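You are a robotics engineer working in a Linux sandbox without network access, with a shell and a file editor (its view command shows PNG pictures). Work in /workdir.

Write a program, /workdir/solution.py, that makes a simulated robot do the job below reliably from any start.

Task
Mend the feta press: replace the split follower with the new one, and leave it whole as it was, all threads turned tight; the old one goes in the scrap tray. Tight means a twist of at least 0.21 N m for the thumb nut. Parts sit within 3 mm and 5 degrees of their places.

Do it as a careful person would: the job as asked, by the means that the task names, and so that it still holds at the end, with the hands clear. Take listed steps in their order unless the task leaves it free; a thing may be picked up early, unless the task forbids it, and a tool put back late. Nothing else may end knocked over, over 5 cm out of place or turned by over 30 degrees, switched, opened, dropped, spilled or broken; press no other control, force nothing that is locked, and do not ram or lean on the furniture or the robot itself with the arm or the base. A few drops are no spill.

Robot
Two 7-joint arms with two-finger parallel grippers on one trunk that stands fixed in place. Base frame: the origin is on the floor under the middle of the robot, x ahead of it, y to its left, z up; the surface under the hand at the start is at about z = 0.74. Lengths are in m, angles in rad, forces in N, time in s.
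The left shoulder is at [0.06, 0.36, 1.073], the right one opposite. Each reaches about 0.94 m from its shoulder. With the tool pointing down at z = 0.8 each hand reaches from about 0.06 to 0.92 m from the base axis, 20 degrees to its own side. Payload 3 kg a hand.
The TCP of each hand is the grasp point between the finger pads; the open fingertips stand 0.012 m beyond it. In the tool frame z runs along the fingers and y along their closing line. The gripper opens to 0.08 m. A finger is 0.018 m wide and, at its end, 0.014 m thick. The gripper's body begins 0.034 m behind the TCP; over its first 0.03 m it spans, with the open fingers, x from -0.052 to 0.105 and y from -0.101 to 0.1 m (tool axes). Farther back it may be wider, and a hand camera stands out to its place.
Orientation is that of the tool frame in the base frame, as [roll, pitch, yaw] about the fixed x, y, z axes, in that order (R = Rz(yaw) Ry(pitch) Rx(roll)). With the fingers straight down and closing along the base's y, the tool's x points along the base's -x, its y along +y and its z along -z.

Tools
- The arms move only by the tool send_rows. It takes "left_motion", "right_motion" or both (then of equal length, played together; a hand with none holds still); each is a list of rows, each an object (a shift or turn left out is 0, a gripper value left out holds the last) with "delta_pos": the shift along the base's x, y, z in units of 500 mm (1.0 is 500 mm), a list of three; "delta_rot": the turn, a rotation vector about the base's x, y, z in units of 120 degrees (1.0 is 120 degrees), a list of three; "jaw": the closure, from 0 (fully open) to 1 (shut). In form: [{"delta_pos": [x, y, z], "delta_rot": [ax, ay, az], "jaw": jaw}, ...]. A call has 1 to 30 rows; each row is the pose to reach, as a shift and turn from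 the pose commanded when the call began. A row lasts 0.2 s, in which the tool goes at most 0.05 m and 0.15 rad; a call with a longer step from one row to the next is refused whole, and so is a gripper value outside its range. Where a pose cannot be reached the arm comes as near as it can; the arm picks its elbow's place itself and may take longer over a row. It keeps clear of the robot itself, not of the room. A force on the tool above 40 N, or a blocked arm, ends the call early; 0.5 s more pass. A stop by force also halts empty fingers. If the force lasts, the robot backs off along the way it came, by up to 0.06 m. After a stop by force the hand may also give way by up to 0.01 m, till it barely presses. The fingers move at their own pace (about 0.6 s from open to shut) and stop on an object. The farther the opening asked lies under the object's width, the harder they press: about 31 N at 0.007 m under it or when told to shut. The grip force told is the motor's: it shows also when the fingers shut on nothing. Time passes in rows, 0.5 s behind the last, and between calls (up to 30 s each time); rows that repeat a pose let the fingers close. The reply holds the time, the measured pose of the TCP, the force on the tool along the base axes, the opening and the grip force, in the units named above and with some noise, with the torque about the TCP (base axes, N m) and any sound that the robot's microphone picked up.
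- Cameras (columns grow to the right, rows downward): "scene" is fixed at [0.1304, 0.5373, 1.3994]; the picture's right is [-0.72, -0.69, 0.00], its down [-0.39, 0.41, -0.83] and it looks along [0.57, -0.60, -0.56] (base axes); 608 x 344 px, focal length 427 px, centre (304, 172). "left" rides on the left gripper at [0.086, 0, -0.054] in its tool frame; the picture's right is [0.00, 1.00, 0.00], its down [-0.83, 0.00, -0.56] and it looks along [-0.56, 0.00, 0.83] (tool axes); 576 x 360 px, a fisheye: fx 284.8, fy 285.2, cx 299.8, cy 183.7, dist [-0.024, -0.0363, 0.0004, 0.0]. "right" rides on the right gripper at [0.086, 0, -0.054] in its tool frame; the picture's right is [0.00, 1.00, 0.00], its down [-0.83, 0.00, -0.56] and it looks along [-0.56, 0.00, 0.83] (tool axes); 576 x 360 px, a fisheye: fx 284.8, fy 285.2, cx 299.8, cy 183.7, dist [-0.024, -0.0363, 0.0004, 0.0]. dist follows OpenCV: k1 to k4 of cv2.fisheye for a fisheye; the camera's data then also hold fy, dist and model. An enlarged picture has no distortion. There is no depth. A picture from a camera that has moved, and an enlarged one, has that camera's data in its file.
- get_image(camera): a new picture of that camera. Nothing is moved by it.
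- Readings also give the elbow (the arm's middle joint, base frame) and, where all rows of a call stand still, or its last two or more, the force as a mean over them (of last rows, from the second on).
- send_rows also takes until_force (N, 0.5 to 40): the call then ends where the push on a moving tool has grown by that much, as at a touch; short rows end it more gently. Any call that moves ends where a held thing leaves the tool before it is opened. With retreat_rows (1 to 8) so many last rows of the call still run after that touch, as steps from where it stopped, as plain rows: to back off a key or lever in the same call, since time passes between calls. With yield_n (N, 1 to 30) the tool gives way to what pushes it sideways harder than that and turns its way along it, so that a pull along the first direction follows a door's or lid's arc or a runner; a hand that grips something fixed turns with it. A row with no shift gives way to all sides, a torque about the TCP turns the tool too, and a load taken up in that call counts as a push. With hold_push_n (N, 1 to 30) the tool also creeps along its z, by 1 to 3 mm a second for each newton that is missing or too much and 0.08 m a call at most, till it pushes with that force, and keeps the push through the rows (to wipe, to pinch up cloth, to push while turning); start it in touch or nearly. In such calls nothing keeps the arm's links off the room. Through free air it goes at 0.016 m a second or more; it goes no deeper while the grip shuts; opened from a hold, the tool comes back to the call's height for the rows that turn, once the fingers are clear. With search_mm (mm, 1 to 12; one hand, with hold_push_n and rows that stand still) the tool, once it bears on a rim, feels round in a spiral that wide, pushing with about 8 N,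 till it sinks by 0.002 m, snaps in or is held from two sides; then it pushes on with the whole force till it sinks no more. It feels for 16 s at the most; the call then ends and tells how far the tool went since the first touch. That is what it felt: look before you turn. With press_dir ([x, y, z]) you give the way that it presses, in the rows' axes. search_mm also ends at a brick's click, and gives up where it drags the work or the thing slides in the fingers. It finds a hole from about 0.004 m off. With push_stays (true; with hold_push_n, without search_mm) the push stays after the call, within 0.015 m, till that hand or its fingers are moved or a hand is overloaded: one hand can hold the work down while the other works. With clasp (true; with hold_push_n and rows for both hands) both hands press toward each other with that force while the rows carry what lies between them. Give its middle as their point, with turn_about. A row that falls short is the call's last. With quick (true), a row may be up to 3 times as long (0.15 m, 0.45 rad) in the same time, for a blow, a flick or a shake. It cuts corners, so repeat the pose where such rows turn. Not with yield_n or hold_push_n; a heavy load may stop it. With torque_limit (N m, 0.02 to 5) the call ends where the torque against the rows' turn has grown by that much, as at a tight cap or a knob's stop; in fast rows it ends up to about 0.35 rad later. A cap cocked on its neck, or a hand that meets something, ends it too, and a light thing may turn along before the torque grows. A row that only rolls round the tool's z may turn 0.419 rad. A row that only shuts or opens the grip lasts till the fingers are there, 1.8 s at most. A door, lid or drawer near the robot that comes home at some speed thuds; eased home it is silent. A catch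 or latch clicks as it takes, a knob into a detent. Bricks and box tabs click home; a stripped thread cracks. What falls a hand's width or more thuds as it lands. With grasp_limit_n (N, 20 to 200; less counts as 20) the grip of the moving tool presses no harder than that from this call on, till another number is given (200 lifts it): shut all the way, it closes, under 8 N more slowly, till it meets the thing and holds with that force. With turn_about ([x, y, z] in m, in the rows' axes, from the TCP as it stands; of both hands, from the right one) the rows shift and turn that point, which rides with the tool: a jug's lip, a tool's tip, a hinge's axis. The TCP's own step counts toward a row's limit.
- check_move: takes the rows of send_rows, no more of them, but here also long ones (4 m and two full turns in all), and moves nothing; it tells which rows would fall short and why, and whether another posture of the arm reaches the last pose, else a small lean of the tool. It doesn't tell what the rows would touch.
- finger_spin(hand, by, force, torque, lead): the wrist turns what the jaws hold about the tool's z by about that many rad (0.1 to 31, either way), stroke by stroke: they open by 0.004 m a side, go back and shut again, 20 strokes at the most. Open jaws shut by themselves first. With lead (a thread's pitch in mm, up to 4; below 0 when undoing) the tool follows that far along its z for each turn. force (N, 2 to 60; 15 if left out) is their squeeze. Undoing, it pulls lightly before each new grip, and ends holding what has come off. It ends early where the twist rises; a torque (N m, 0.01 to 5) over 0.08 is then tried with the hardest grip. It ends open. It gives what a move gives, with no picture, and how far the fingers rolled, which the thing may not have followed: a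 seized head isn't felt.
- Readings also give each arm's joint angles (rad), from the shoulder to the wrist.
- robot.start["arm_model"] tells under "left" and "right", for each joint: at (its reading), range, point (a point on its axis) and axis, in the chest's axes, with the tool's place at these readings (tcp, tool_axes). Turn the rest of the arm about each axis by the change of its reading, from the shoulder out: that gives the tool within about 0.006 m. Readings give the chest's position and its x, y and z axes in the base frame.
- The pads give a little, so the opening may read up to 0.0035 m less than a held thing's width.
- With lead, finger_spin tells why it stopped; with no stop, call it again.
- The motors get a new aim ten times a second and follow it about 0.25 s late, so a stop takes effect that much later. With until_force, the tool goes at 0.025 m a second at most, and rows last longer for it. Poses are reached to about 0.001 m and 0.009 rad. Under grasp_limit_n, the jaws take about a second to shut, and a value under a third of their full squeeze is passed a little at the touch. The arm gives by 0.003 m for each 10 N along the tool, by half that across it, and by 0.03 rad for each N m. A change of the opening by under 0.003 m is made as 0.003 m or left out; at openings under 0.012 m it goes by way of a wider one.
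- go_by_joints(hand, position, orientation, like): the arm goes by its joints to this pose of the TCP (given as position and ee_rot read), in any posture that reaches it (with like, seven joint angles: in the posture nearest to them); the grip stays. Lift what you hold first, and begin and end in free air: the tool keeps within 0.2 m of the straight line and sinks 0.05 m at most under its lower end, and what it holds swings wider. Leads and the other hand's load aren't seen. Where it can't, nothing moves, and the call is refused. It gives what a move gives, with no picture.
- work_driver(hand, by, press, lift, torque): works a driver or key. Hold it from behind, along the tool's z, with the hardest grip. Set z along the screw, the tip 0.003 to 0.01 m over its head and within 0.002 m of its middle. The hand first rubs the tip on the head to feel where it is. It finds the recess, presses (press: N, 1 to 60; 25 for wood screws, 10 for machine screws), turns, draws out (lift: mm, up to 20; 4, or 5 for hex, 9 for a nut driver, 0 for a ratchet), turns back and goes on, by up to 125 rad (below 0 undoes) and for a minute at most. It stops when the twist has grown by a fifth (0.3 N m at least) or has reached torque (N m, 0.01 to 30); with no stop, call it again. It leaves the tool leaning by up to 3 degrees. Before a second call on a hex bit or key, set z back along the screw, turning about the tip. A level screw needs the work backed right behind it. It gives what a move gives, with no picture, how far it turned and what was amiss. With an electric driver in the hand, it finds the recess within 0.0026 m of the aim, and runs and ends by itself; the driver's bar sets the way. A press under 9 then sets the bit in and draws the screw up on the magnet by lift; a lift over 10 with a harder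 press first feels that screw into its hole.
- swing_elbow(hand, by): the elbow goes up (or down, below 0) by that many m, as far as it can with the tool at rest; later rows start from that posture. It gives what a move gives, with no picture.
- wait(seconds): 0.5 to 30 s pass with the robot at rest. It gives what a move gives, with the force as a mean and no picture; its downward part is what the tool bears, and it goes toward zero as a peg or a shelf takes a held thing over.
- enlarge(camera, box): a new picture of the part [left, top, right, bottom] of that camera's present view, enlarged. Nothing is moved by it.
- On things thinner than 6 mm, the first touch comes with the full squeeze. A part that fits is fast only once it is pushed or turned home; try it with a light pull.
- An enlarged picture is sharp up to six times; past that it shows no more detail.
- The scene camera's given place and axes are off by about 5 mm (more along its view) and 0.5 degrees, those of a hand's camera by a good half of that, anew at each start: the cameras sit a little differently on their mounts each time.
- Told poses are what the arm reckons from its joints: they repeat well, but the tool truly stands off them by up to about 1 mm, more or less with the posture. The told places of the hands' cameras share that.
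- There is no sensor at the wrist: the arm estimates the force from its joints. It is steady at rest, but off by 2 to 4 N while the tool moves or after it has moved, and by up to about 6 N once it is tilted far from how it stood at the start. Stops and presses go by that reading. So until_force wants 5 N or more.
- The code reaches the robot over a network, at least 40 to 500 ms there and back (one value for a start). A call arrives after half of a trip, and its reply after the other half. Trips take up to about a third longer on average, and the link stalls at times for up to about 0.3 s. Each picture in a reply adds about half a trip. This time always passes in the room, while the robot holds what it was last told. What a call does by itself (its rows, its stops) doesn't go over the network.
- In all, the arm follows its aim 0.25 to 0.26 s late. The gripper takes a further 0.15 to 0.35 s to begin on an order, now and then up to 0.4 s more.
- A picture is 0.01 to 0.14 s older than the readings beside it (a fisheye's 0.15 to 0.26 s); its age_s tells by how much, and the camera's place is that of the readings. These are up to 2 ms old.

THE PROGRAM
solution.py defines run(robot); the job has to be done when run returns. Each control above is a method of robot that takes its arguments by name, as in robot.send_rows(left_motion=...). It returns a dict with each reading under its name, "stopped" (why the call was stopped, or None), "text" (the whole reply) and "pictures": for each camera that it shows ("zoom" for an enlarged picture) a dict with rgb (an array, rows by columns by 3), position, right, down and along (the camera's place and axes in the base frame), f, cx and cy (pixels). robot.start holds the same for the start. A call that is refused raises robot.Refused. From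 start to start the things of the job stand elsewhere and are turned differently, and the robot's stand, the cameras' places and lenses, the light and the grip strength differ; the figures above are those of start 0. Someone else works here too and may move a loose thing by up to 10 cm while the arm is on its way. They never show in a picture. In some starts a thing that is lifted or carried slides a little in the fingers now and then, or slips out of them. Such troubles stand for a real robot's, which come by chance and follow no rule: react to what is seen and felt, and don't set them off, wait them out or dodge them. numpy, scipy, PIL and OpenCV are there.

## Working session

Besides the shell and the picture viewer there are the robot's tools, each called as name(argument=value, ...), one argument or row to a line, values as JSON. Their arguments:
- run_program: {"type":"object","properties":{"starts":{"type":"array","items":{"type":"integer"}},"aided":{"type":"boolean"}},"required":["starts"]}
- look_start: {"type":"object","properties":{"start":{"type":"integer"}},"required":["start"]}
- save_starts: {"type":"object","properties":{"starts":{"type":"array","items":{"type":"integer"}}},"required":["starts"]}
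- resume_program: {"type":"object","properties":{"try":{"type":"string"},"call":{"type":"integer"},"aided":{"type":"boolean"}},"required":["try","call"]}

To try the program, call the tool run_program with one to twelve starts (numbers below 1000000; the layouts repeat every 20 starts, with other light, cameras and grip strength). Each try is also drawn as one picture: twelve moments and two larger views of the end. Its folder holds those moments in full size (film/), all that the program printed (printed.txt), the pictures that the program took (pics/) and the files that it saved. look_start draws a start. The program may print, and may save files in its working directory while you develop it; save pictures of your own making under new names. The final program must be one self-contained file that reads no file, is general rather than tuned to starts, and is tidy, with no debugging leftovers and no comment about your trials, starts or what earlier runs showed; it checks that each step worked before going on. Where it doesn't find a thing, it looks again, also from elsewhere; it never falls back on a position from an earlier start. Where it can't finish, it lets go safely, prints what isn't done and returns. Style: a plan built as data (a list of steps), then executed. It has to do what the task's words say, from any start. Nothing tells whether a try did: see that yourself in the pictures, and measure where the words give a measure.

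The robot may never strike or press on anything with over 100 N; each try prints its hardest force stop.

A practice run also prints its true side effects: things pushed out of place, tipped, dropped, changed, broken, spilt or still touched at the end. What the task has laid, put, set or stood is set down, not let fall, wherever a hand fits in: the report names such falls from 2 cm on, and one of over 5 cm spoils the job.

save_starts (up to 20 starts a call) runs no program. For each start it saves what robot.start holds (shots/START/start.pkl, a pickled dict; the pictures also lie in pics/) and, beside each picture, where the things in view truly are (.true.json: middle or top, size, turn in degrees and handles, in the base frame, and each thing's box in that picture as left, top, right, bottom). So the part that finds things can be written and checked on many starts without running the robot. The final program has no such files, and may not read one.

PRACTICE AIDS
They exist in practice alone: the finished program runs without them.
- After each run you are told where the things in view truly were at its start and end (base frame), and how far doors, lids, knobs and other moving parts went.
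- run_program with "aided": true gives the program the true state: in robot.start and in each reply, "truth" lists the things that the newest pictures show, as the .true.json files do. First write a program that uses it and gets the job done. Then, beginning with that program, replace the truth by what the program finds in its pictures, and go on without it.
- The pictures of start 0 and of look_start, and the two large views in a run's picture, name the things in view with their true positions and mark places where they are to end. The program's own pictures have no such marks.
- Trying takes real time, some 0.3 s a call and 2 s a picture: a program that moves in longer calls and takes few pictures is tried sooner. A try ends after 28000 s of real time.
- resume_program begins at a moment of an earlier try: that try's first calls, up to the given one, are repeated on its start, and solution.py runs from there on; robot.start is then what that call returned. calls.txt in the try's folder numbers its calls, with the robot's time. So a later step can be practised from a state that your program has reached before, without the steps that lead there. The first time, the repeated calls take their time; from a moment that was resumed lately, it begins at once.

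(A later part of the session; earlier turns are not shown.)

```bash
cd /workdir && sed -n 1,300p src/g_job.py
```

```text
# ---------------------------------------------------------------- the work

PITCH = 1.25 * MM
STROKE = 5 * np.pi / 4
NUT_OPENING = NUT.width + 12 * MM
TIGHT = 0.21
TOUCH = 6
HOOP_PLAY = 1.1 * MM
YAWS = np.arange(-3.6, 1.05, 0.1)
LEANS = (-0.45, -0.2, 0.0, 0.25, 0.5, 0.8, 0.95, 1.1)
SETTING_LEANS = (-0.45, 0.8)
CALIBRATION_VIEWS = [(2.1, 0.025, 0), (0.7, 0.025, 0), (-0.7, 0.025, 0), (-2.1, 0.025, 0),
                     (-1.0, 0.08, 0.04), (1.0, 0.14, -0.04)]
LOOKOUTS = [(0, 0, 0), (0, 0, -1.6), (0, 0, 0.9), (0, 0, -3.0), (0, 1, 0), (0, -1, 0), (-1, 0, -1.6), (-1, 1, -1.6),
            (-1, -1, -1.6), (1, 0, 0), (1, 1, 0), (1, -1, 0), (0, 2, 0), (0, -2, 0), (-2, 0, -2.4)]
PROBES = [(0, 0), (-1, 0), (1, 0), (0, 1), (0, -1), (0, 0), (-2, 0), (2, 0),
          (1.4, 1.4), (-1.4, -1.4), (1.4, -1.4), (-1.4, 1.4)]


class Job:
    def __init__(self, robot):
        self.scene = Scene()
        self.arms = {hand: Arm(robot, hand) for hand in SIDES}
        self.arm = self.arms["left"]
        self.blocked_places, self.blocked_grips = [], []

    # -------- getting about

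    def cruise(self, arm):
        """The least height of the TCP at which the hand and its load pass over everything."""
        return self.scene.top + 0.02 + max(FINGERTIP, arm.held.kind.grip if arm.held else 0)

    def travel(self, arm, target, opening=None):
        """Go up, across and down to the target."""
        turning = np.linalg.norm(rotvec(target.R @ arm.aim.R.T)) > 0.1
        if turning or gap(arm.aim.p, target.p) > 0.015:
            if arm.aim.p[2] < self.cruise(arm) - MM:
                arm.rise(self.cruise(arm) - arm.aim.p[2])
            if target.p[2] < self.cruise(arm) - MM:
                arm.move(Pose(at_height(target.p, self.cruise(arm)), target.R), opening)
                opening = None
        arm.move(target, opening)

    def rest(self, arm):
        home = Pose(np.array([0.42, arm.side * 0.46, 1.05]), down())
        if arm.strained:
            arm.go(Pose(at_height(arm.aim.p, home.p[2]), arm.aim.R))
            arm.unwind(home)
        elif gap(arm.aim.p, home.p) > 0.01:
            self.travel(arm, home)

    def use(self, arm):
        """Make room for this arm."""
        for other in self.arms.values():
            if other is not arm:
                self.rest(other)
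        self.arm = arm
        return arm

    def nearest(self, *points):
        return min(self.arms.values(), key=lambda arm: max(arm.stretch(point) for point in points))

    # -------- choosing how to hold the hand

    @staticmethod
    def wide(thing):
        return thing.kind.width + 0.02

    def room(self, thing, tool, shut=False):
        """How far the hand, shut or open for this thing, stays from all others on its way down to this pose."""
        return self.scene.clearance(tool(hand_points(0.0 if shut else self.wide(thing))), thing)

    def merit(self, arm, thing, tool, shut=False):
        """How well the hand works at this pose: with room round it, its wrist in reach and not wound up."""
        room, yaw = self.room(thing, tool, shut), arm.side * heading(tool)
        strain = max(0.0, gap(tool(-0.2 * UP), arm.shoulder) - REACH) + (1.05 < yaw < 2.6)
        strain += tool(hand_points(0))[:, 2].min() < TABLE - 2 * MM
        return 50 * min(room, 0.002) + 10 * min(room, 0.005) + min(room, 0.02) - 0.003 * abs(yaw) - 10 * strain

    def grip_pose(self, thing, yaw, lean=0.0, ledge=0.0):
        """The tool's pose, near this yaw, for holding the thing with the fingertips over the ground and a ledge on it.

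        Long things are taken across; a nut or spacer that lies on its side may also be taken by its ends.
        """
        lengthwise = thing.pose.R[:, 1 if thing.kind is BAR else 2]
        if np.hypot(*lengthwise[:2]) > TOPPLED:
            period = np.pi / 2 if thing.kind in (NUT, SPACER) else np.pi
            yaw += wrap(np.arctan2(lengthwise[1], lengthwise[0]) - yaw, period)
        point = thing.pose(thing.kind.grip * UP)
        lowest = self.scene.floor(point, thing) + FINGERTIP * np.cos(lean) + (9 * abs(np.sin(lean)) + 1.5) * MM
        return Pose(at_height(point, max(point[2], lowest + ledge)), down(yaw, lean))

    def best_grip(self, arm, thing):
        """The yaw, lean and ledge to take the thing at: low and along its axis, as far as there is room for that."""
        def merit(attitude):
            tool = self.grip_pose(thing, *attitude)
            askew = np.arccos(np.clip(-tool.R[:, 2] @ thing.pose.R[:, 2], -1, 1))
            failures = sum(gap(tool.p, failed.p) < 0.02 and tool.p[2] < failed.p[2] + 5 * MM
                           and np.linalg.norm(rotvec(tool.R @ failed.R.T)) < 0.3 for failed in self.blocked_grips)
            return self.merit(arm, thing, tool) - 0.1 * askew - 0.1 * failures - 15 * attitude[2]

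        leans, ledges = ([0.0], [0.0]) if thing.seated else (LEANS, [0.0, BOARD.height])
        yaw, lean, ledge = max(grid(arm.side * YAWS, leans, ledges), key=merit)
        return heading(self.grip_pose(thing, yaw)), lean, ledge

    @staticmethod
    def carrying(arm, place, yaw):
        """The tool's pose, near this yaw, that stands the held thing at the place, as upright as the hand can."""
        kind, (x, y, z) = arm.held.kind, arm.grip.R[:, 2]
        rotation = down(yaw)
        if abs(y) < 0.7 and (z > 0 or np.hypot(x, y) > (0.005 if kind is BAR else 0.025)):
            lean = np.clip(np.arctan2(x, -z), *SETTING_LEANS)
            rotation = rotation @ spin([-y, 0, 0]) @ spin([0, lean, 0])
        if kind is BAR:
            rotation = turn(wrap(place.yaw - Pose(place.p, rotation @ arm.grip.R).yaw, np.pi)) @ rotation
        return Pose(place.p + kind.shape.depth(rotation @ arm.grip.R) * UP - rotation @ arm.grip.p, rotation)

    def best_yaw(self, arm, place):
        """The yaw at which to put the held thing at the place."""
        tools = [self.carrying(arm, place, yaw) for yaw in arm.side * YAWS]
        return heading(max(tools, key=lambda tool: self.merit(arm, arm.held, tool)))

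    # -------- finding things

    def find(self, arm, thing):
        """Look for a thing that isn't where it was thought to be, from one place after another."""
        scene = self.scene
        if thing.seated:
            self.find(arm, scene.base)
            if scene.gauge(arm, thing, reach=0.025) or thing.name not in scene.parts:
                return
        behind = -0.03 if arm.held and arm.held.kind is FOLLOWER else 0.06
        last, reach = thing.pose, 0.18 if thing.tumbled else 0.13
        for ahead, aside, wound in LOOKOUTS:
            centre, yaw = last.p + 0.16 * np.array([ahead, aside, 0]), arm.side * wound
            lookout = arm.within_reach(at_height(centre - turn(yaw)[:, 0] * behind, self.cruise(arm) + 0.06))
            self.travel(arm, Pose(lookout, down(yaw)), None if arm.held else FULL_OPENING)
            if scene.seek(arm, thing, centre, reach, last.yaw) and (not thing.astray or self.verify(arm, thing)):
                thing.seated = False
                return
            thing.pose = last
        thing.astray = True
        raise Trouble(f"the {thing.name} was not found")

    def verify(self, arm, thing):
        """Is the fallen thing at the same place when it is seen from nearer by?"""
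        middle = thing.middle
        self.hover(arm, at_height(middle, self.scene.top), [-0.03, 0, 0.04], arm.yaw)
        return self.scene.identify(arm, thing, thing.pose) and gap(middle, thing.middle) < 0.01

    def stays(self, arm, thing):
        """Look at the thing: is it still where the hand is making for?"""
        before = thing.pose.p
        if not self.scene.gauge(arm, thing):
            self.find(arm, thing)
            return False
        return gap(before, thing.pose.p) < 4 * MM

    def hover(self, arm, point, offset, yaw):
        """Go to where the point lies at this offset in the tool's frame, as nearly as the arm reaches."""
        self.travel(arm, Pose(arm.within_reach(point - down(yaw) @ offset), down(yaw)))

    def sight(self, arm, thing, offset, yaw):
        """Measure a thing with its top at this offset from the tool, until it keeps its place."""
        for _ in range(5):
            self.hover(arm, thing.pose(thing.kind.height * UP), offset, yaw)
            if self.stays(arm, thing):
                return thing.pose.p
        raise Trouble(f"the {thing.name} could not be measured")

    # -------- taking and setting down

    def approach(self, arm, thing):
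        """Bring the open fingers round the thing, following it if it has been moved."""
        for count in range(6):
            if arm.stretch(thing.pose.p) > REACH + 0.02:
                raise Trouble(f"the {thing.name} is out of the {arm.hand} hand's reach")
            attitude = self.best_grip(arm, thing)
            tool = self.grip_pose(thing, *attitude)
            room, failures = self.room(thing, tool), sum(gap(tool.p, other.p) < 0.02 for other in self.blocked_grips)
            if thing.kind in (NUT, SPACER) and not thing.seated and (room < 0 or failures > 1) and count % 3 < 2:
                self.rake(arm, thing)
                continue
            over = tool.shifted((thing.kind.height - thing.kind.grip + 0.04) * UP)
            cramped = thing.astray or room < 3 * MM
            self.travel(arm, Pose(at_height(over.p, self.cruise(arm)), over.R) if cramped else over, self.wide(thing))
            stopped = cramped and arm.go(over, step=0.005, until_force=10)
            if not stopped and not self.stays(arm, thing):
                continue
            if stopped or arm.go(self.grip_pose(thing, *attitude), step=0.005, until_force=8):
                self.blocked_grips.append(tool)
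                arm.rise(0.03)
            elif self.stays(arm, thing):
                arm.settle(self.grip_pose(thing, *attitude), 0.6 * MM)
                return
            else:
                arm.rise(0.04)
        raise Trouble(f"the fingers did not get round the {thing.name}")

    def rake(self, arm, thing):
        """Draw a small thing that the fingers cannot get round toward open ground, under their shut tips."""
        middle, floor = thing.middle, self.scene.floor(thing.middle, thing)
        foot, top = at_height(middle, floor + 3 * MM), at_height(middle, 2 * middle[2] - floor)

        def openness(way):
            rooms = [self.scene.clearance(foot + [share * way], thing) for share in (0.4, 0.8, 1.2, 2.0)]
            return min(rooms) + 0.3 * rooms[-1]

        def merit(tool):
            return min(self.merit(arm, thing, pose, True) for pose in (tool, tool.shifted(way))) + 0.05 * tool.tilt

        way = max((turn(angle) @ [0.03, 0, 0] for angle in np.arange(16) * np.pi / 8), key=openness)
        tool = max((Pose(top - down(yaw, lean) @ [-9 * MM * np.sign(lean), 0, FINGERTIP], down(yaw, lean))
                    for yaw, lean in grid(arm.side * YAWS, LEANS)), key=merit)
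        self.travel(arm, Pose(at_height(tool.p, self.cruise(arm)), tool.R), 0.0)
        arm.go(tool.shifted(8 * MM * UP), step=0.005, until_force=10)
        if self.lower(arm, tool, beyond=8 * MM) < 6 * MM:
            arm.go(arm.aim.shifted(-1.5 * MM * UP))
            arm.go(arm.aim.shifted(way), step=3 * MM, until_force=15)
        arm.rise(0.03, step=0.01)
        thing.astray = True
        self.find(arm, thing)

    @staticmethod
    def grasp(arm, thing):
        """Shut the fingers on the thing; returns its pose in the tool."""
        arm.fingers(0, grasp_limit_n=200)
        kind, grip = thing.kind, arm.tool.inverse() * thing.pose
        by_its_ends = abs(grip.R[1, 2]) > 0.7
        if abs(arm.opening - (kind.height if by_its_ends else kind.width)) > 4 * MM:
            raise Trouble(f"the fingers missed the {thing.name}")
        return grip.shifted([0, -grip((kind.height / 2 if by_its_ends else kind.grip) * UP)[1], 0])

    def pick(self, arm, thing):
        """Take the thing and lift it clear."""
        fitted = gap(thing.pose.p, self.scene.landing_of(thing).p) < 0.01
        if fitted and thing.kind is NUT:
            arm.grip = self.unscrew(arm, thing)
        else:
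            self.approach(arm, thing)
            arm.grip = self.grasp(arm, thing)
        arm.held, thing.seated, thing.astray = thing, False, False
        if fitted:
            arm.rise(max(0.0, self.entry(thing) + 0.008 - (arm.tool * arm.grip).p[2]), step=0.006)
        arm.rise(0.015, step=0.01)
        self.check_hold(arm)

    def check_hold(self, arm):
        if not self.scene.gauge_held(arm):
            arm.pause()
            raise Trouble(f"the {arm.held.name} is not in the hand as it should be")

    @staticmethod
    def lower(arm, target, step=2 * MM, force=TOUCH, beyond=3 * MM):
        """Lower the held thing until it bears; returns how far above the target that was."""
        arm.go(target.shifted(-beyond * UP), step=step, until_force=force)
        return arm.tool.p[2] - target.p[2]

    def release(self, arm):
        thing, arm.held = arm.held, None
        thing.pose, thing.astray = arm.tool * arm.grip, True
        arm.fingers(self.wide(thing) - 4 * MM)
        arm.rise(thing.kind.height - thing.kind.grip + 0.04, step=0.02)

    def set_down(self, arm, place):
        thing, yaw = arm.held, self.best_yaw(arm, place)
        self.travel(arm, self.carrying(arm, place, yaw).shifted(0.03 * UP))
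        self.scene.gauge_held(arm)
        target = self.carrying(arm, place, yaw)
        arm.go(target.shifted(8 * MM * UP), step=0.005, until_force=8)
        if not any(self.lower(arm, target) < 5 * MM for _ in range(2)):
            self.blocked_places.append(place.p)
            raise Trouble(f"something is in the way under the {thing.name}")
        self.release(arm)
        if thing.pose.tilt > TOPPLED or not self.scene.gauge(arm, thing):
            raise Trouble(f"the {thing.name} is not yet seen to stand upright")
        thing.astray = False

    def berth(self, arm):
        """A free place for the held thing on the table in front of the board."""
        thing, board = arm.held, self.scene.board.pose
        front = BOARD.shape.solids[0].half[0] + 0.04 + np.min(thing.kind.shape.solids[0].half)
        wish = np.clip(board.inverse()(self.scene.base.pose.p)[1] + thing.berth, -0.3, 0.34)
        outline = thing.kind.shape.outline(Pose(np.zeros(3)), -UP)[0]
        for nearer, aside in sorted(grid(np.arange(0, 0.11, 0.02), np.arange(-0.3, 0.31, 0.02)), key=np.linalg.norm):
            place = board * Pose(np.array([-front - nearer, wish + aside, 0.0]))
            if (arm.stretch(place.p) < REACH - 0.02 and all(gap(place.p, p) > 0.05 for p in self.blocked_places)
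                    and self.scene.clearance(place(outline), thing) > 0.03
                    and self.room(thing, self.carrying(arm, place, self.best_yaw(arm, place))) > 0.012):
                return place
        raise Trouble(f"there is no free place for the {thing.name}")

    def fetch(self, thing, goal):
        """Get the thing squarely into a hand that reaches the goal, by way of the table if need be."""
        for _ in range(3):
            arm = self.nearest(thing.pose.p, goal)
            if max(arm.stretch(thing.pose.p), arm.stretch(goal)) > REACH:
                arm, thing.berth = self.nearest(thing.pose.p), 0.0
```

```bash
cd /workdir && sed -n 300,600p src/g_job.py; cat src/h_plan.py
```

```text
                arm, thing.berth = self.nearest(thing.pose.p), 0.0
            self.pick(self.use(arm), thing)
            if arm.stretch(goal) <= REACH and arm.grip.tilt > np.pi - 0.15:
                return arm
            self.set_down(arm, self.berth(arm))
        raise Trouble(f"the {thing.name} cannot be brought to its place")

    # -------- fitting parts

    def entry(self, thing):
        """The height at which the part's foot meets the hoop or the studs."""
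        return self.scene.base.pose.p[2] + (self.scene.hoop.seat[2] + HOOP.height if thing.kind is FOLLOWER
                                            else BASE.height)

    def measure_base(self, arm, offsets, yaw):
        """Fix the press's pose by its two studs, each seen at its offset from the tool."""
        scene = self.scene
        left, right = [self.sight(arm, stud, offset, yaw) for stud, offset in zip(scene.studs.values(), offsets)]
        if abs(gap(left, right) - 2 * STUD_SPAN * MM) > 2.5 * MM:
            raise Trouble("the press was moved between the looks at its studs")
        scene.put(scene.base, Pose(at_height((left + right) / 2, scene.base.pose.p[2]),
                                   turn(np.arctan2(right[0] - left[0], left[1] - right[1]))))

    def measure_seat(self, arm, thing, yaw):
        """Where the held part has to go, from a look at the hoop or the studs beside it."""
        scene, above = self.scene, self.cruise(arm) - self.entry(thing)
        if thing.kind is FOLLOWER:
            return Pose(self.sight(arm, scene.hoop, [0.05, 0, above], yaw))
        if thing.kind is BAR:
            self.measure_base(arm, [[0.03, np.sign(down(yaw)[0, 1]) * 0.045, above]] * 2, yaw)
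            return scene.seat_of(thing)
        stud = min(scene.studs.values(), key=lambda stud: gap(stud.seat, thing.seat))
        tip = self.sight(arm, stud, [0, 0, thing.kind.grip + 0.022], yaw)
        return Pose(at_height(tip, scene.landing_of(thing).p[2]))

    def insert(self, arm, seat, yaw):
        """Lower the held part into its seat; where it lands on the rim, try a little to the side."""
        thing = arm.held
        depth = self.entry(thing) - seat.p[2]
        for probe in PROBES:
            self.check_hold(arm)
            target = self.carrying(arm, seat.shifted(turn(yaw) @ [*probe, 0] * 1.2 * MM), yaw)
            over = target.shifted((depth + 3 * MM) * UP)
            if gap(arm.aim.p, over.p) > 5 * MM:
                arm.move(Pose(at_height(over.p, arm.aim.p[2]), over.R))
            arm.settle(over)
            arm.go(target.shifted(max(0, depth - 8 * MM) * UP), step=MM, until_force=TOUCH)
            left = arm.tool.p[2] - target.p[2]
            for force in (TOUCH, 10):
                if 2 * MM < left < depth - 2.5 * MM:
                    left = self.lower(arm, target, 3 * MM, force, 0.0 if thing.kind is SPACER else 3 * MM)
            if left <= 2 * MM:
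                return
            arm.move(Pose(at_height(arm.aim.p, over.p[2]), arm.aim.R), step=0.006)
        raise Trouble(f"the {thing.name} does not go into its place")

    def nudge(self, arm, follower, miss, hoop_miss):
        """Slide the follower back by its miss, by way of the point at which it draws the hoop back by the hoop's."""
        self.approach(arm, follower)
        middle, grip = follower.pose.p - miss, self.grasp(arm, follower)
        centred = arm.tool.shifted(at_height(middle - (arm.tool * grip).p, 0))
        arm.go(centred, step=2 * MM, until_force=10)
        arm.settle(centred.shifted(-HOOP_PLAY * hoop_miss / max(MM, np.linalg.norm(hoop_miss))))
        arm.settle(centred)
        arm.fingers(self.wide(follower))
        arm.rise(0.04, step=0.02)

    # -------- turning nuts

    def ring(self, arm, nut, wound):
        """Stand the open fingers round the nut, the wrist wound so far from its middle; returns the nut's rise.

        Small misses are left alone, since the loose press would follow every correction.
        """
        for _ in range(4):
            if gap(arm.tool.p, nut.pose.p) > 5 * MM or arm.tool.p[2] > nut.pose.p[2] + 0.025:
                self.approach(arm, nut)
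            if arm.roll(arm.middle_yaw + wound - arm.yaw, opening=NUT_OPENING):
                raise Trouble(f"the hand was stopped while going round the {nut.name}")
            if self.stays(arm, nut):
                miss = nut.pose(NUT.grip * UP) - arm.tool.p
                if np.linalg.norm(miss) > 2.2 * MM:
                    arm.move(arm.aim.shifted(0.7 * miss))
                return nut.pose.p[2] - self.scene.seat_of(nut).p[2]
        raise Trouble(f"the {nut.name} does not keep its place")

    @staticmethod
    def stroke(arm, by, opening=None, **options):
        """Turn the nut, following the thread."""
        return arm.roll(by, by * PITCH / (2 * np.pi), opening, **options)

    @staticmethod
    def unclasp(arm):
        """Open the fingers round the nut, and shift the hand the way that the nut drew it."""
        drawn = arm.read("force")
        arm.fingers(NUT_OPENING)
        pull = at_height(drawn - arm.read("force"), 0)
        if np.linalg.norm(pull) > 3:
            arm.move(arm.aim.shifted(np.clip(pull, -8, 8) * 0.25 * MM))

    def unscrew(self, arm, nut):
        """Turn the nut past the end of its thread, till a light pull finds it free; returns its pose in the tool."""
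        spare = 0
        for _ in range(20):
            wound = -STROKE / 2 if spare > 0 else np.clip(-arm.middle_yaw, -1.0, 1.0)
            spare = 2 if self.ring(arm, nut, wound) < THREAD_LENGTH - 0.8 * MM else spare - 1
            grip = self.grasp(arm, nut)
            if spare < 0:
                gripped, slack = arm.aim, arm.steady("force")
                arm.rise(4 * MM, step=2 * MM)
                if slack - arm.steady("force") < 5:
                    return grip
                arm.move(gripped)
                spare = 1
            self.stroke(arm, STROKE / 2 - wound)
            self.unclasp(arm)
        raise Trouble(f"the {nut.name} does not come off its thread")

    def wring(self, arm):
        """Turn the nut on in small steps, till it bears twice the tight twist or its corners part the fingers.

        Much more twist would turn the loose press along. Returns the twist that the nut bore at the end.
        """
        slack = arm.steady("wrist_torque")
        arm.fingers(0, grasp_limit_n=200)
        narrowest, twists = arm.opening, [0.0]
        for count in range(40):
            self.stroke(arm, -0.08 if twists[-1] < 1.5 * TIGHT else -0.04)
            twists.append(arm.read("wrist_torque")[2] - slack)
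            narrowest = min(narrowest, arm.opening)
            if count and (np.mean(twists[-2:]) > 2 * TIGHT or arm.opening > narrowest + 0.45 * MM):
                break
        self.unclasp(arm)
        return np.mean(twists[-2:]) + (slack - arm.steady("wrist_torque")) / 2

    # -------- the steps of the plan

    def survey(self):
        scene = self.scene
        for spread, height in ((0.2, 1.1), (0.16, 1.2), (0.3, 1.05)):
            for arm in self.arms.values():
                self.travel(arm, Pose(np.array([0.45, arm.side * spread, height]), down()), FULL_OPENING)
            for arm in self.arms.values():
                if scene.board.pose is None:
                    scene.seek(arm, scene.board, np.array([0.62, 0, TABLE]), (0.14, 0.26), spread=0.25)
            if scene.board.pose is None:
                continue
            wanted = [(scene.base, "left right", (0.1, 0.25)), (scene.tray, "left right", (0.13, 0.35)),
                      (scene.parts["new follower"], "right left", (0.15, 0.35))]
            for thing, hands, reach in wanted:
                for hand in hands.split():
                    if thing.pose is None:
                        scene.seek(self.arms[hand], thing, scene.board.pose.p, reach, scene.board.pose.yaw)
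            if all(thing.pose is not None for thing, _, _ in wanted):
                return
        raise Trouble("the board, the press, the tray and the new follower were not all found")

    def calibrate(self, hand):
        """Find how the hand's camera sits on its mount, from views all round the nearer nut."""
        arm, nut = self.use(self.arms[hand]), self.scene.parts[f"{hand} nut"]
        self.sight(arm, nut, [0, 0, 0.04], 0.0)
        middle, crown = arm.middle_yaw, NUT.height * UP
        views, crowns = [], []
        for wound, height, aside in CALIBRATION_VIEWS:
            rotation = down(middle + wound)
            arm.move(Pose(nut.pose.p + crown - rotation @ [0, aside, height], rotation))
            seen = self.scene.measure(arm, nut, [Pose(nut.pose.p)], [0.01, 0.01, 0.01, 0, 0, 0], 0.015)
            if seen:
                views.append(seen[0])
                crowns.append(seen[1].pose.p + crown)
        if len(views) < len(CALIBRATION_VIEWS) - 1:
            raise Trouble(f"the {nut.name} was not seen from all sides")
        nut.pose = Pose(arm.calibrate(views, crowns, self.scene.seat_of(nut).p[2] + NUT.height) - crown)
        self.scene.gauge(arm, self.scene.base)

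    def take_off(self, name):
        thing = self.scene.parts[name]
        if thing.seated:
            arm = self.use(self.nearest(thing.pose.p))
            self.pick(arm, thing)
            self.set_down(arm, self.berth(arm))

    def scrap(self, name):
        thing, tray = self.scene.parts[name], self.scene.tray
        arm = self.fetch(thing, tray.pose.p)
        self.sight(arm, tray, [0.04, 0, self.cruise(arm) - tray.pose.p[2] - TRAY.height], 0.0)
        self.set_down(arm, Pose(at_height(tray.pose.p, self.scene.floor(tray.pose.p, thing))))
        if not self.scene.gauge(arm, tray) or gap(tray.pose.p, thing.pose.p) > 0.022:
            raise Trouble(f"the {name} is not in the tray")

    def put_on(self, name):
        scene, thing = self.scene, self.scene.parts[name]
        if thing.seated:
            return
        arm = self.fetch(thing, scene.seat_of(thing).p)
        yaw = self.best_yaw(arm, scene.seat_of(thing))
        self.insert(arm, self.measure_seat(arm, thing, yaw), yaw)
        self.release(arm)
        if not self.confirm_seat(arm, thing, thing.pose):
            raise Trouble(f"the {name} does not sit in its place")

    def confirm_seat(self, arm, thing, guess):
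        """Look whether the part sits in its place on the press, and note it."""
        thing.seated = True
        thing.seated = self.scene.gauge(arm, thing, guess) and self.scene.sits(thing)
        thing.astray = not thing.seated
        return thing.seated

    def centre(self, name):
        """See from above that the follower and the loose hoop stand midway between the studs, or bring them there."""
        scene, follower = self.scene, self.scene.parts[name]
        self.put_on(name)
        arm = self.use(self.nearest(follower.pose.p))
        for allowed in (1.2, 1.4, 1.8, 2.2, 2.6):
            offsets = [[0.03, side * STUD_SPAN * MM, 0.08] for side in SIDES.values()]
            self.measure_base(arm, offsets, scene.base.pose.yaw)
            if not (scene.gauge(arm, scene.hoop, reach=0.025) and scene.gauge(arm, follower, scene.hoop.pose)):
                follower.seated, follower.astray = False, True
                raise Trouble(f"the {name} is not seen in the hoop")
            misses = [at_height(part.pose.p - scene.base.pose.p, 0) for part in (follower, scene.hoop)]
            if np.linalg.norm(misses, axis=1).max() < allowed * MM:
                return
            self.nudge(arm, follower, *misses)
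        raise Trouble(f"the {name} does not stay in the middle of the base")

    def run_down(self, name, short):
        """Screw the nut on until it stands so far short of its seat, by its height and by the way it has come."""
        nut = self.scene.parts[name]
        self.put_on(name)
        arm = self.use(self.nearest(nut.pose.p))
        for count in range(16):
            rise = self.ring(arm, nut, STROKE / 2)
            nut.summit = max(nut.summit, rise)
            if count == 5 and nut.summit - rise < 1.5 * MM:
                nut.seated = False
                break
            to_go = rise - (nut.summit - THREAD_LENGTH) / 2
            by = (to_go - short) / PITCH * 2 * np.pi
            stopped = by > 0 and self.stroke(arm, -min(by, STROKE), 0, grasp_limit_n=30, torque_limit=0.5)
            self.unclasp(arm)
            if by < STROKE or (stopped and to_go < 2.5 * MM):
                return arm.rise(0.04)
        raise Trouble(f"the {name} does not run down its thread")

    def tighten(self, name):
        """Wring the nut until it has twice borne well over the twist that counts as tight."""
        nut = self.scene.parts[name]
        arm, firm = self.use(self.nearest(nut.pose.p)), 0
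        for count in range(12):
            self.ring(arm, nut, STROKE / 2 - 0.3 * (count % 3))
            firm += self.wring(arm) > 1.5 * TIGHT
            if firm == 2:
                return arm.rise(0.04)
        raise Trouble(f"the {name} does not get tight")

    def withdraw(self):
        for arm in self.arms.values():
            self.rest(arm)

    # -------- when a step fails

    def recover(self):
        """Get the working hand clear and empty, and stand up whatever has fallen."""
        arm = self.arm
        arm.pause()
        if not arm.held:
            arm.go(arm.aim.shifted(max(0, self.cruise(arm) - arm.aim.p[2]) * UP), max(arm.opening, NUT_OPENING))
        if arm.strained:
            self.rest(arm)
        if arm.held:
            self.set_down(arm, self.berth(arm))
        for thing in self.scene.parts.values():
            if thing.astray:
                self.retrieve(thing)

    def retrieve(self, thing):
        """Find a fallen part and set it aside, turning it toward upright as far as the hand can lean."""
        scene, last = self.scene, thing.pose
        arm, landing = self.use(self.nearest(last.p)), scene.landing_of(thing)
        if gap(last.p, landing.p) < 0.1:
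            self.hover(arm, at_height(landing.p, scene.top), [0, 0, 0.04], 0.0)
            if self.confirm_seat(arm, thing, landing):
                return
        if thing.pose is last:
            self.find(arm, thing)
            arm = self.use(self.nearest(thing.pose.p))
        self.pick(arm, thing)
        self.set_down(arm, self.berth(arm))

    def give_up(self):
        """Lower whatever the hand still holds until it bears, let go, and take the hands away."""
        arm = self.arm
        if arm.held:
            arm.go(Pose(at_height(arm.aim.p, TABLE), arm.aim.R), step=0.005, until_force=8)
            self.release(arm)
        self.withdraw()


# ---------------------------------------------------------------- the plan

ATTEMPTS = 4
RECOVERIES = 8
PLAN = [
    ("find the press, the tray and the new follower", Job.survey),
    ("check the right hand's camera", Job.calibrate, "right"),
    ("check the left hand's camera", Job.calibrate, "left"),
    ("unscrew the left thumb nut", Job.take_off, "left nut"),
    ("unscrew the right thumb nut", Job.take_off, "right nut"),
    ("take off the right spacer", Job.take_off, "right spacer"),
    ("take off the left spacer", Job.take_off, "left spacer"),
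    ("take off the crossbar", Job.take_off, "crossbar"),
    ("put the split follower in the scrap tray", Job.scrap, "split follower"),
    ("put the new follower in the hoop", Job.put_on, "new follower"),
    ("centre the follower and the hoop on the base", Job.centre, "new follower"),
    ("put the crossbar back", Job.put_on, "crossbar"),
    ("put the left spacer back", Job.put_on, "left spacer"),
    ("put the right spacer back", Job.put_on, "right spacer"),
    ("screw on the right thumb nut", Job.run_down, "right nut", 0.0),
    ("screw on the left thumb nut", Job.run_down, "left nut", 1.2 * MM),
    ("tighten the left thumb nut", Job.tighten, "left nut"),
    ("tighten the right thumb nut", Job.tighten, "right nut"),
    ("take the hands away", Job.withdraw),
]


def attempt(robot, action, *arguments):
    """Try one action; says what went wrong, if anything did."""
    try:
        action(*arguments)
        return True
    except (Trouble, robot.Refused) as trouble:
        print(f"Trouble: {trouble}")
        return False


def carry_out(robot, job, action, arguments):
    """Do one step of the plan, tidying up and trying again where it fails."""
    for _ in range(ATTEMPTS):
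        if attempt(robot, action, job, *arguments):
            return True
        if not any(attempt(robot, job.recover) for _ in range(RECOVERIES)):
            break
    return False


def run(robot):
    job = Job(robot)
    for index, (_, action, *arguments) in enumerate(PLAN):
        if not carry_out(robot, job, action, arguments):
            attempt(robot, job.give_up)
            print("Not done: " + "; ".join(step[0] for step in PLAN[index:]) + ".")
            return
    print("The press has its new follower and is tight again; the split one is in the scrap tray.")
```

```bash
cd /workdir && cat dev.py chaos.py
```

```text
# ================= development hooks
import pickle as _pk, time as _tm, traceback as _tb
_L=None; _N=[0]; _J=[None]; _TR=[None]
def _log(*a):
    global _L
    if _L is None: _L=open('log.txt','w')
    j=_J[0]; t=max(x.reply['time'] for x in j.arms.values()) if j else 0
    print('%6.1f'%t,*a,file=_L,flush=True)
def _r(v,k=1000,d=1): return np.round(np.asarray(v)*k,d).tolist()
def _draw(view,shape,pose,screens,name,text):
    im=view.picture['rgb'][:,:,::-1].copy()
    if pose is not None:
        for u in view.project(shape.outline(pose,view.eye,screens)[0]): cv2.circle(im,tuple(np.clip(u*16,-1e6,1e6).astype(int).tolist()),18,(0,0,255),-1,cv2.LINE_AA,4)
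    cv2.putText(im,text,(4,im.shape[0]-8),0,0.8,(0,255,0),2); cv2.imwrite(name+'.jpg',im,[1,80])
class _Rob:
    def __init__(s,r): s.r=r; s.start=r.start; s.Refused=r.Refused; s.n=0
    def __getattr__(s,k):
        def f(**kw):
            s.n+=1; o=getattr(s.r,k)(**kw)
            if o.get('truth'): _TR[0]=o['truth']
            h=[l for l in o['text'].split('\n') if 'heard' in l]
            if h: _log('   HEARD',h)
            return o
        return f
_init=Job.__init__
def _ji(s,robot): _init(s,_Rob(robot)); _J[0]=s
Job.__init__=_ji
_send=Arm.send
def _s(s,steps,opening=None,**kw):
    st=_send(s,steps,opening,**kw); t=s.tool
    _log('  #%d'%s.robot.n,s.hand[0],'n%d'%len(steps),'' if opening is None else 'o%.0f'%(opening*1000),_r(t.p),'y%.2f'%s.yaw,'e',_r(t.p-s.aim.p),'F',s.read('force').tolist(),'Tz',s.read('wrist_torque')[2],'w%.1f'%(s.opening*1000),'j7 %.2f'%s.read('joint angles')[6],('STOP '+st[:150]) if st else '')
    return st
Arm.send=_s
_ref=View.refine; _last=[]
def _rf(v,shape,pose,freedom,slack,screens=(),axes=np.eye(3)):
    f=_ref(v,shape,pose,freedom,slack,screens,axes); _last.append((v,shape,f,screens)); return f
View.refine=_rf
_lc=Arm.look_closely; _lk=Arm.look; _V=[None]
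def _lc2(s,*a): _V[0]=_lc(s,*a); return _V[0]
def _lk2(s): _V[0]=_lk(s); _V.append(_V[0]); return _V[0]
Arm.look_closely=_lc2; Arm.look=_lk2
_NAMES={'nut':'thumb nut','spacer':'nylon spacer','hoop':'cheese hoop','press':'press base','board':'press board'}
def _truth(thing,p):
    if not _TR[0]: return ''
    n=_NAMES.get(thing.name.split()[-1],thing.name); c=[t for t in _TR[0] if t['name']==n and 'centre' in t]
    if not c: return ''
    t=min(c,key=lambda t:gap(t['centre'],p)); return 'TRUE d%s tilt %s'%(_r(p-np.array(t['centre'])),t['tilt'])
def _dump(name,view,arm,thing,sc,**kw):
    _pk.dump(dict(pic=view.picture,mount=arm.mount,tool=(arm.tool.p,arm.tool.R),opening=arm.opening,thing=thing.name,truth=_TR[0],
        things={t.name:(t.pose.p,t.pose.R,t.seated) for t in [sc.board,sc.base,sc.tray,sc.hoop,*sc.studs.values(),*sc.parts.values()] if t.pose is not None},**kw),open(name+'.pkl','wb'))
_me=Scene.measure
def _m(s,arm,thing,guesses,*a,**k):
    _last.clear(); r=_me(s,arm,thing,guesses,*a,**k); _N[0]+=1; name='%03d_%s_%s'%(_N[0],arm.hand[0],thing.name.replace(' ','_'))
    if not _last:
        _log(' GAUGE',name,'nothing')
        if _V[0] is not None: _draw(_V[0],None,None,(),name+'_X','none')
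        return r
    v,sh,f,scr=max(_last,key=lambda x:x[2].score())
    _log(' GAUGE',name,'OK' if r else 'FAIL','%.2f/%.2f w%.2f'%(f.support,f.all_round,v.warmth(sh,f.pose)),_r(f.pose.p),'d',_r(f.pose.p-guesses[0].p),'yaw %.1f tilt %.1f'%(np.degrees(f.pose.yaw),np.degrees(f.pose.tilt)),
         ('grip %s'%_r(arm.tool.inverse()(f.pose.p))) if arm.held is thing else '',_truth(thing,f.pose(thing.kind.height/2*UP)))
    _draw(v,sh,f.pose,scr,name+('' if r else '_X'),'%.2f'%f.support)
    if f.support<0.6: _dump(name,v,arm,thing,s,guess=(guesses[0].p,guesses[0].R))
    return r
Scene.measure=_m
_se=Scene.seek
def _sk(s,arm,thing,centre,*a,**k):
    _N[0]+=1; name='%03d_%s_seek_%s'%(_N[0],arm.hand[0],thing.name.replace(' ','_')); t0=_tm.process_time()
    r=_se(s,arm,thing,centre,*a,**k); v=_V.pop()
    _log(' SEEK',name,r,_r(thing.pose.p) if r else '','cpu %.1f'%(_tm.process_time()-t0))
    _draw(v,s.shape_of(thing),thing.pose if r else None,(),name,str(r)); _dump(name,v,arm,thing,s,centre=centre)
    return r
Scene.seek=_sk
_ca=Arm.calibrate
def _c(s,*a): r=_ca(s,*a); _log(' MOUNT',s.hand,_r(s.mount),_r(r)); return r
Arm.calibrate=_c
_wr=Job.wring
def _w(s,arm):
    r=_wr(s,arm); g=arm.robot.get_image(camera=arm.hand).get('truth') if r else None
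    _log(' WRING %.2f'%r,[(t['centre'],t['yaw']) for t in (g or []) if t['name'] in('thumb nut','press base')])
    if r: print('wring %.2f'%r)
    return r
Job.wring=_w
_sy=Arm.steady
def _y(s,n): r=_sy(s,n); _log('   steady',n,'%.2f'%r); return r
Arm.steady=_y
_at=attempt
def attempt(robot,action,*a):
    _log('STEP',action.__name__,*a[1:])
    def act(*b):
        try: return action(*b)
        except Exception as e: _log('TROUBLE',repr(e)[:300], '' if isinstance(e,Trouble) else _tb.format_exc()); raise
    return _at(robot,act,*a)
_un=Arm.unwind
def _u(s,t): _un(s,t); _log(' UNWIND',_r(s.tool.p),s.read('joint angles').tolist())
Arm.unwind=_u
_mb=Job.measure_base
def _mb2(s,arm,*a):
    _mb(s,arm,*a); _log(' BASE',_r(s.scene.base.pose.p),'yaw %.1f'%np.degrees(s.scene.base.pose.yaw),_truth(s.scene.base,s.scene.base.pose.p))
Job.measure_base=_mb2
_nu=Job.nudge
def _nu2(s,arm,f,m,h):
    _log(' NUDGE',_r(m),_r(h)); print('nudge',_r(m[:2]),_r(h[:2])); _nu(s,arm,f,m,h)
Job.nudge=_nu2


# ================= staged random drops (aided runs only), to practise the recovery
_RNG=[None]; _DUE=[None]; _SEEN=set(); _STEP=[None]
_OFF={'nut':(.5,.005,.09),'spacer':(.35,.032,.12),'crossbar':(.45,.048,.13),'follower':(.45,.055,.22)}
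_ON={'nut':(.12,.05,.36),'spacer':(.12,.05,.36),'crossbar':(.3,.05,.36),'follower':(.35,.05,.36)}
_pk0=Job.pick
def _pick(s,arm,thing):
    key=(_STEP[0],thing.name); _DUE[0]=None
    if _RNG[0] is not None and key not in _SEEN and _STEP[0] and thing.name in _STEP[0]:
        _SEEN.add(key)
        odds,lo,hi=(_OFF if thing.seated else _ON)[thing.name.split()[-1]]
        if _RNG[0].random()<odds: _DUE[0]=_RNG[0].uniform(lo,hi)
    _pk0(s,arm,thing)
Job.pick=_pick
_send1=Arm.send
def _s2(s,steps,opening=None,**kw):
    if s.held and _DUE[0] is not None and steps:
        last=np.zeros(3)
        for i,(p,_) in enumerate(steps):
            d=np.linalg.norm(p-last)
            if d>=_DUE[0]:
                k=_DUE[0]/d; _DUE[0]=None; thing=s.held
                if kw.get('until_force'): break
                _send1(s,steps[:i]+[(last+k*(p-last),steps[i][1])],opening,**kw)
                _log('DROP',thing.name,_r(s.tool.p)); print('DROP',thing.name,_r(s.tool.p,d=0))
                s.held=None; _send1(s,[],s.opening+0.008); s.pause(); s.held=thing
                _send1(s,[],0.0)
                return _send1(s,[(q-(last+k*(p-last)),r-steps[i][1]) for q,r in steps[i:]])
            _DUE[0]-=d; last=p
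    return _send1(s,steps,opening,**kw)
Arm.send=_s2
_co=carry_out
def carry_out(robot,job,action,arguments):
    _STEP[0]=(action.__name__,*arguments); return _co(robot,job,action,arguments)
_run=run
_fi=Job.find; _LOST=[0]
def _find(s,arm,thing):
    if _LOST[0]>1: raise Trouble('given up')
    try: return _fi(s,arm,thing)
    except Trouble as e:
        _LOST[0]+='not found' in str(e); raise
Job.find=_find
def run(robot):
    if robot.start.get('truth'):
        _RNG[0]=np.random.default_rng(int(robot.start['pictures']['scene']['rgb'].sum()))
        if _RNG[0].random()<.15: _RNG[0]=None
    _run(robot)
```

```bash
cd /workdir && ls runs/017_start116 | head -20; cat runs/017_start116/printed.txt; grep -n "STEP\|TROUBLE\|DROP\|HEARD" runs/017_start116/log.txt
```

```text
001_l_seek_board.jpg
001_l_seek_board.pkl
002_l_board.jpg
002_l_board.pkl
003_l_seek_press.jpg
003_l_seek_press.pkl
004_l_press.jpg
005_l_seek_scrap_tray.jpg
005_l_seek_scrap_tray.pkl
006_l_scrap_tray.jpg
007_r_seek_new_follower.jpg
007_r_seek_new_follower.pkl
008_r_new_follower.jpg
009_r_right_nut.jpg
010_r_right_nut.jpg
011_r_right_nut.jpg
012_r_right_nut.jpg
013_r_right_nut.jpg
014_r_right_nut.jpg
015_r_right_nut.jpg
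DROP left nut [605.0, 38.0, 957.0]
Trouble: the left nut has slipped from the left hand
DROP right nut [577.0, -123.0, 956.0]
Trouble: the right nut has slipped from the right hand
DROP left spacer [614.0, 25.0, 959.0]
Trouble: the left spacer has slipped from the left hand
Trouble: the left spacer is not yet seen to stand upright
DROP split follower [600.0, -49.0, 960.0]
Trouble: the split follower has slipped from the left hand
nudge [-2.1, 1.0] [-1.5, 1.7]
DROP right spacer [493.0, -166.0, 959.0]
Trouble: the right spacer has slipped from the right hand
DROP right nut [499.0, -198.0, 957.0]
Trouble: the right nut has slipped from the right hand
DROP left nut [438.0, 154.0, 957.0]
Trouble: the left nut has slipped from the left hand
Trouble: the left nut is not yet seen to stand upright
Trouble: the left nut is not yet seen to stand upright
wring 0.01
wring -0.08
wring 0.05
wring 0.17
wring 0.36
wring 0.44
wring 0.47
wring 0.21
wring 0.47
The press has its new follower and is tight again; the split one is in the scrap tray.
1:   0.0 STEP survey
12:   3.2 STEP calibrate right
34:  51.5 STEP calibrate left
55:  82.5 STEP take_off left nut
131: 203.4 DROP left nut [604.9, 38.0, 957.2]
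132: 203.4    HEARD ['heard: thud']
134: 207.0 TROUBLE Trouble('the left nut has slipped from the left hand') 
135: 207.0 STEP recover
166: 268.7 STEP take_off left nut
167: 268.7 STEP take_off right nut
262: 419.4 DROP right nut [577.1, -122.8, 956.3]
264: 423.2 TROUBLE Trouble('the right nut has slipped from the right hand') 
265: 423.2 STEP recover
269: 430.3 STEP take_off right nut
294: 463.4 STEP take_off right spacer
315: 490.4 STEP take_off left spacer
334: 515.0 DROP left spacer [614.3, 25.3, 958.8]
336: 518.7 TROUBLE Trouble('the left spacer has slipped from the left hand') 
337: 518.7 STEP recover
381: 620.2 TROUBLE Trouble('the left spacer is not yet seen to stand upright') 
382: 620.2 STEP recover
406: 658.4 STEP take_off left spacer
407: 658.4 STEP take_off crossbar
429: 690.2 STEP scrap split follower
443: 712.5 DROP split follower [599.6, -49.2, 959.6]
444: 712.5    HEARD ['heard: thud']
446: 716.3 TROUBLE Trouble('the split follower has slipped from the left hand') 
447: 716.3 STEP recover
529: 888.8 STEP scrap split follower
555: 923.3 STEP put_on new follower
581: 963.3 STEP centre new follower
619: 995.9 STEP put_on crossbar
645:1030.4 STEP put_on left spacer
668:1062.7 STEP put_on right spacer
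682:1082.6 DROP right spacer [492.8, -166.4, 958.9]
683:1082.6    HEARD ['heard: thud']
685:1086.4 TROUBLE Trouble('the right spacer has slipped from the right hand') 
686:1086.4 STEP recover
714:1128.3 STEP put_on right spacer
736:1155.0 STEP run_down right nut 0.0
751:1175.0 DROP right nut [498.8, -198.3, 956.9]
752:1175.0    HEARD ['heard: thud']
754:1178.8 TROUBLE Trouble('the right nut has slipped from the right hand') 
755:1178.8 STEP recover
782:1229.4 STEP run_down right nut 0.0
850:1336.4 STEP run_down left nut 0.0012
864:1357.0 DROP left nut [437.8, 154.5, 957.1]
865:1357.0    HEARD ['heard: thud']
867:1360.8 TROUBLE Trouble('the left nut has slipped from the left hand') 
868:1360.8 STEP recover
896:1420.4 TROUBLE Trouble('the left nut is not yet seen to stand upright') 
897:1420.4 STEP recover
922:1475.2 TROUBLE Trouble('the left nut is not yet seen to stand upright') 
923:1475.2 STEP recover
947:1521.1 STEP run_down left nut 0.0012
1010:1617.3 STEP tighten left nut
1234:1845.8 STEP tighten right nut
1289:1915.0 STEP withdraw
```

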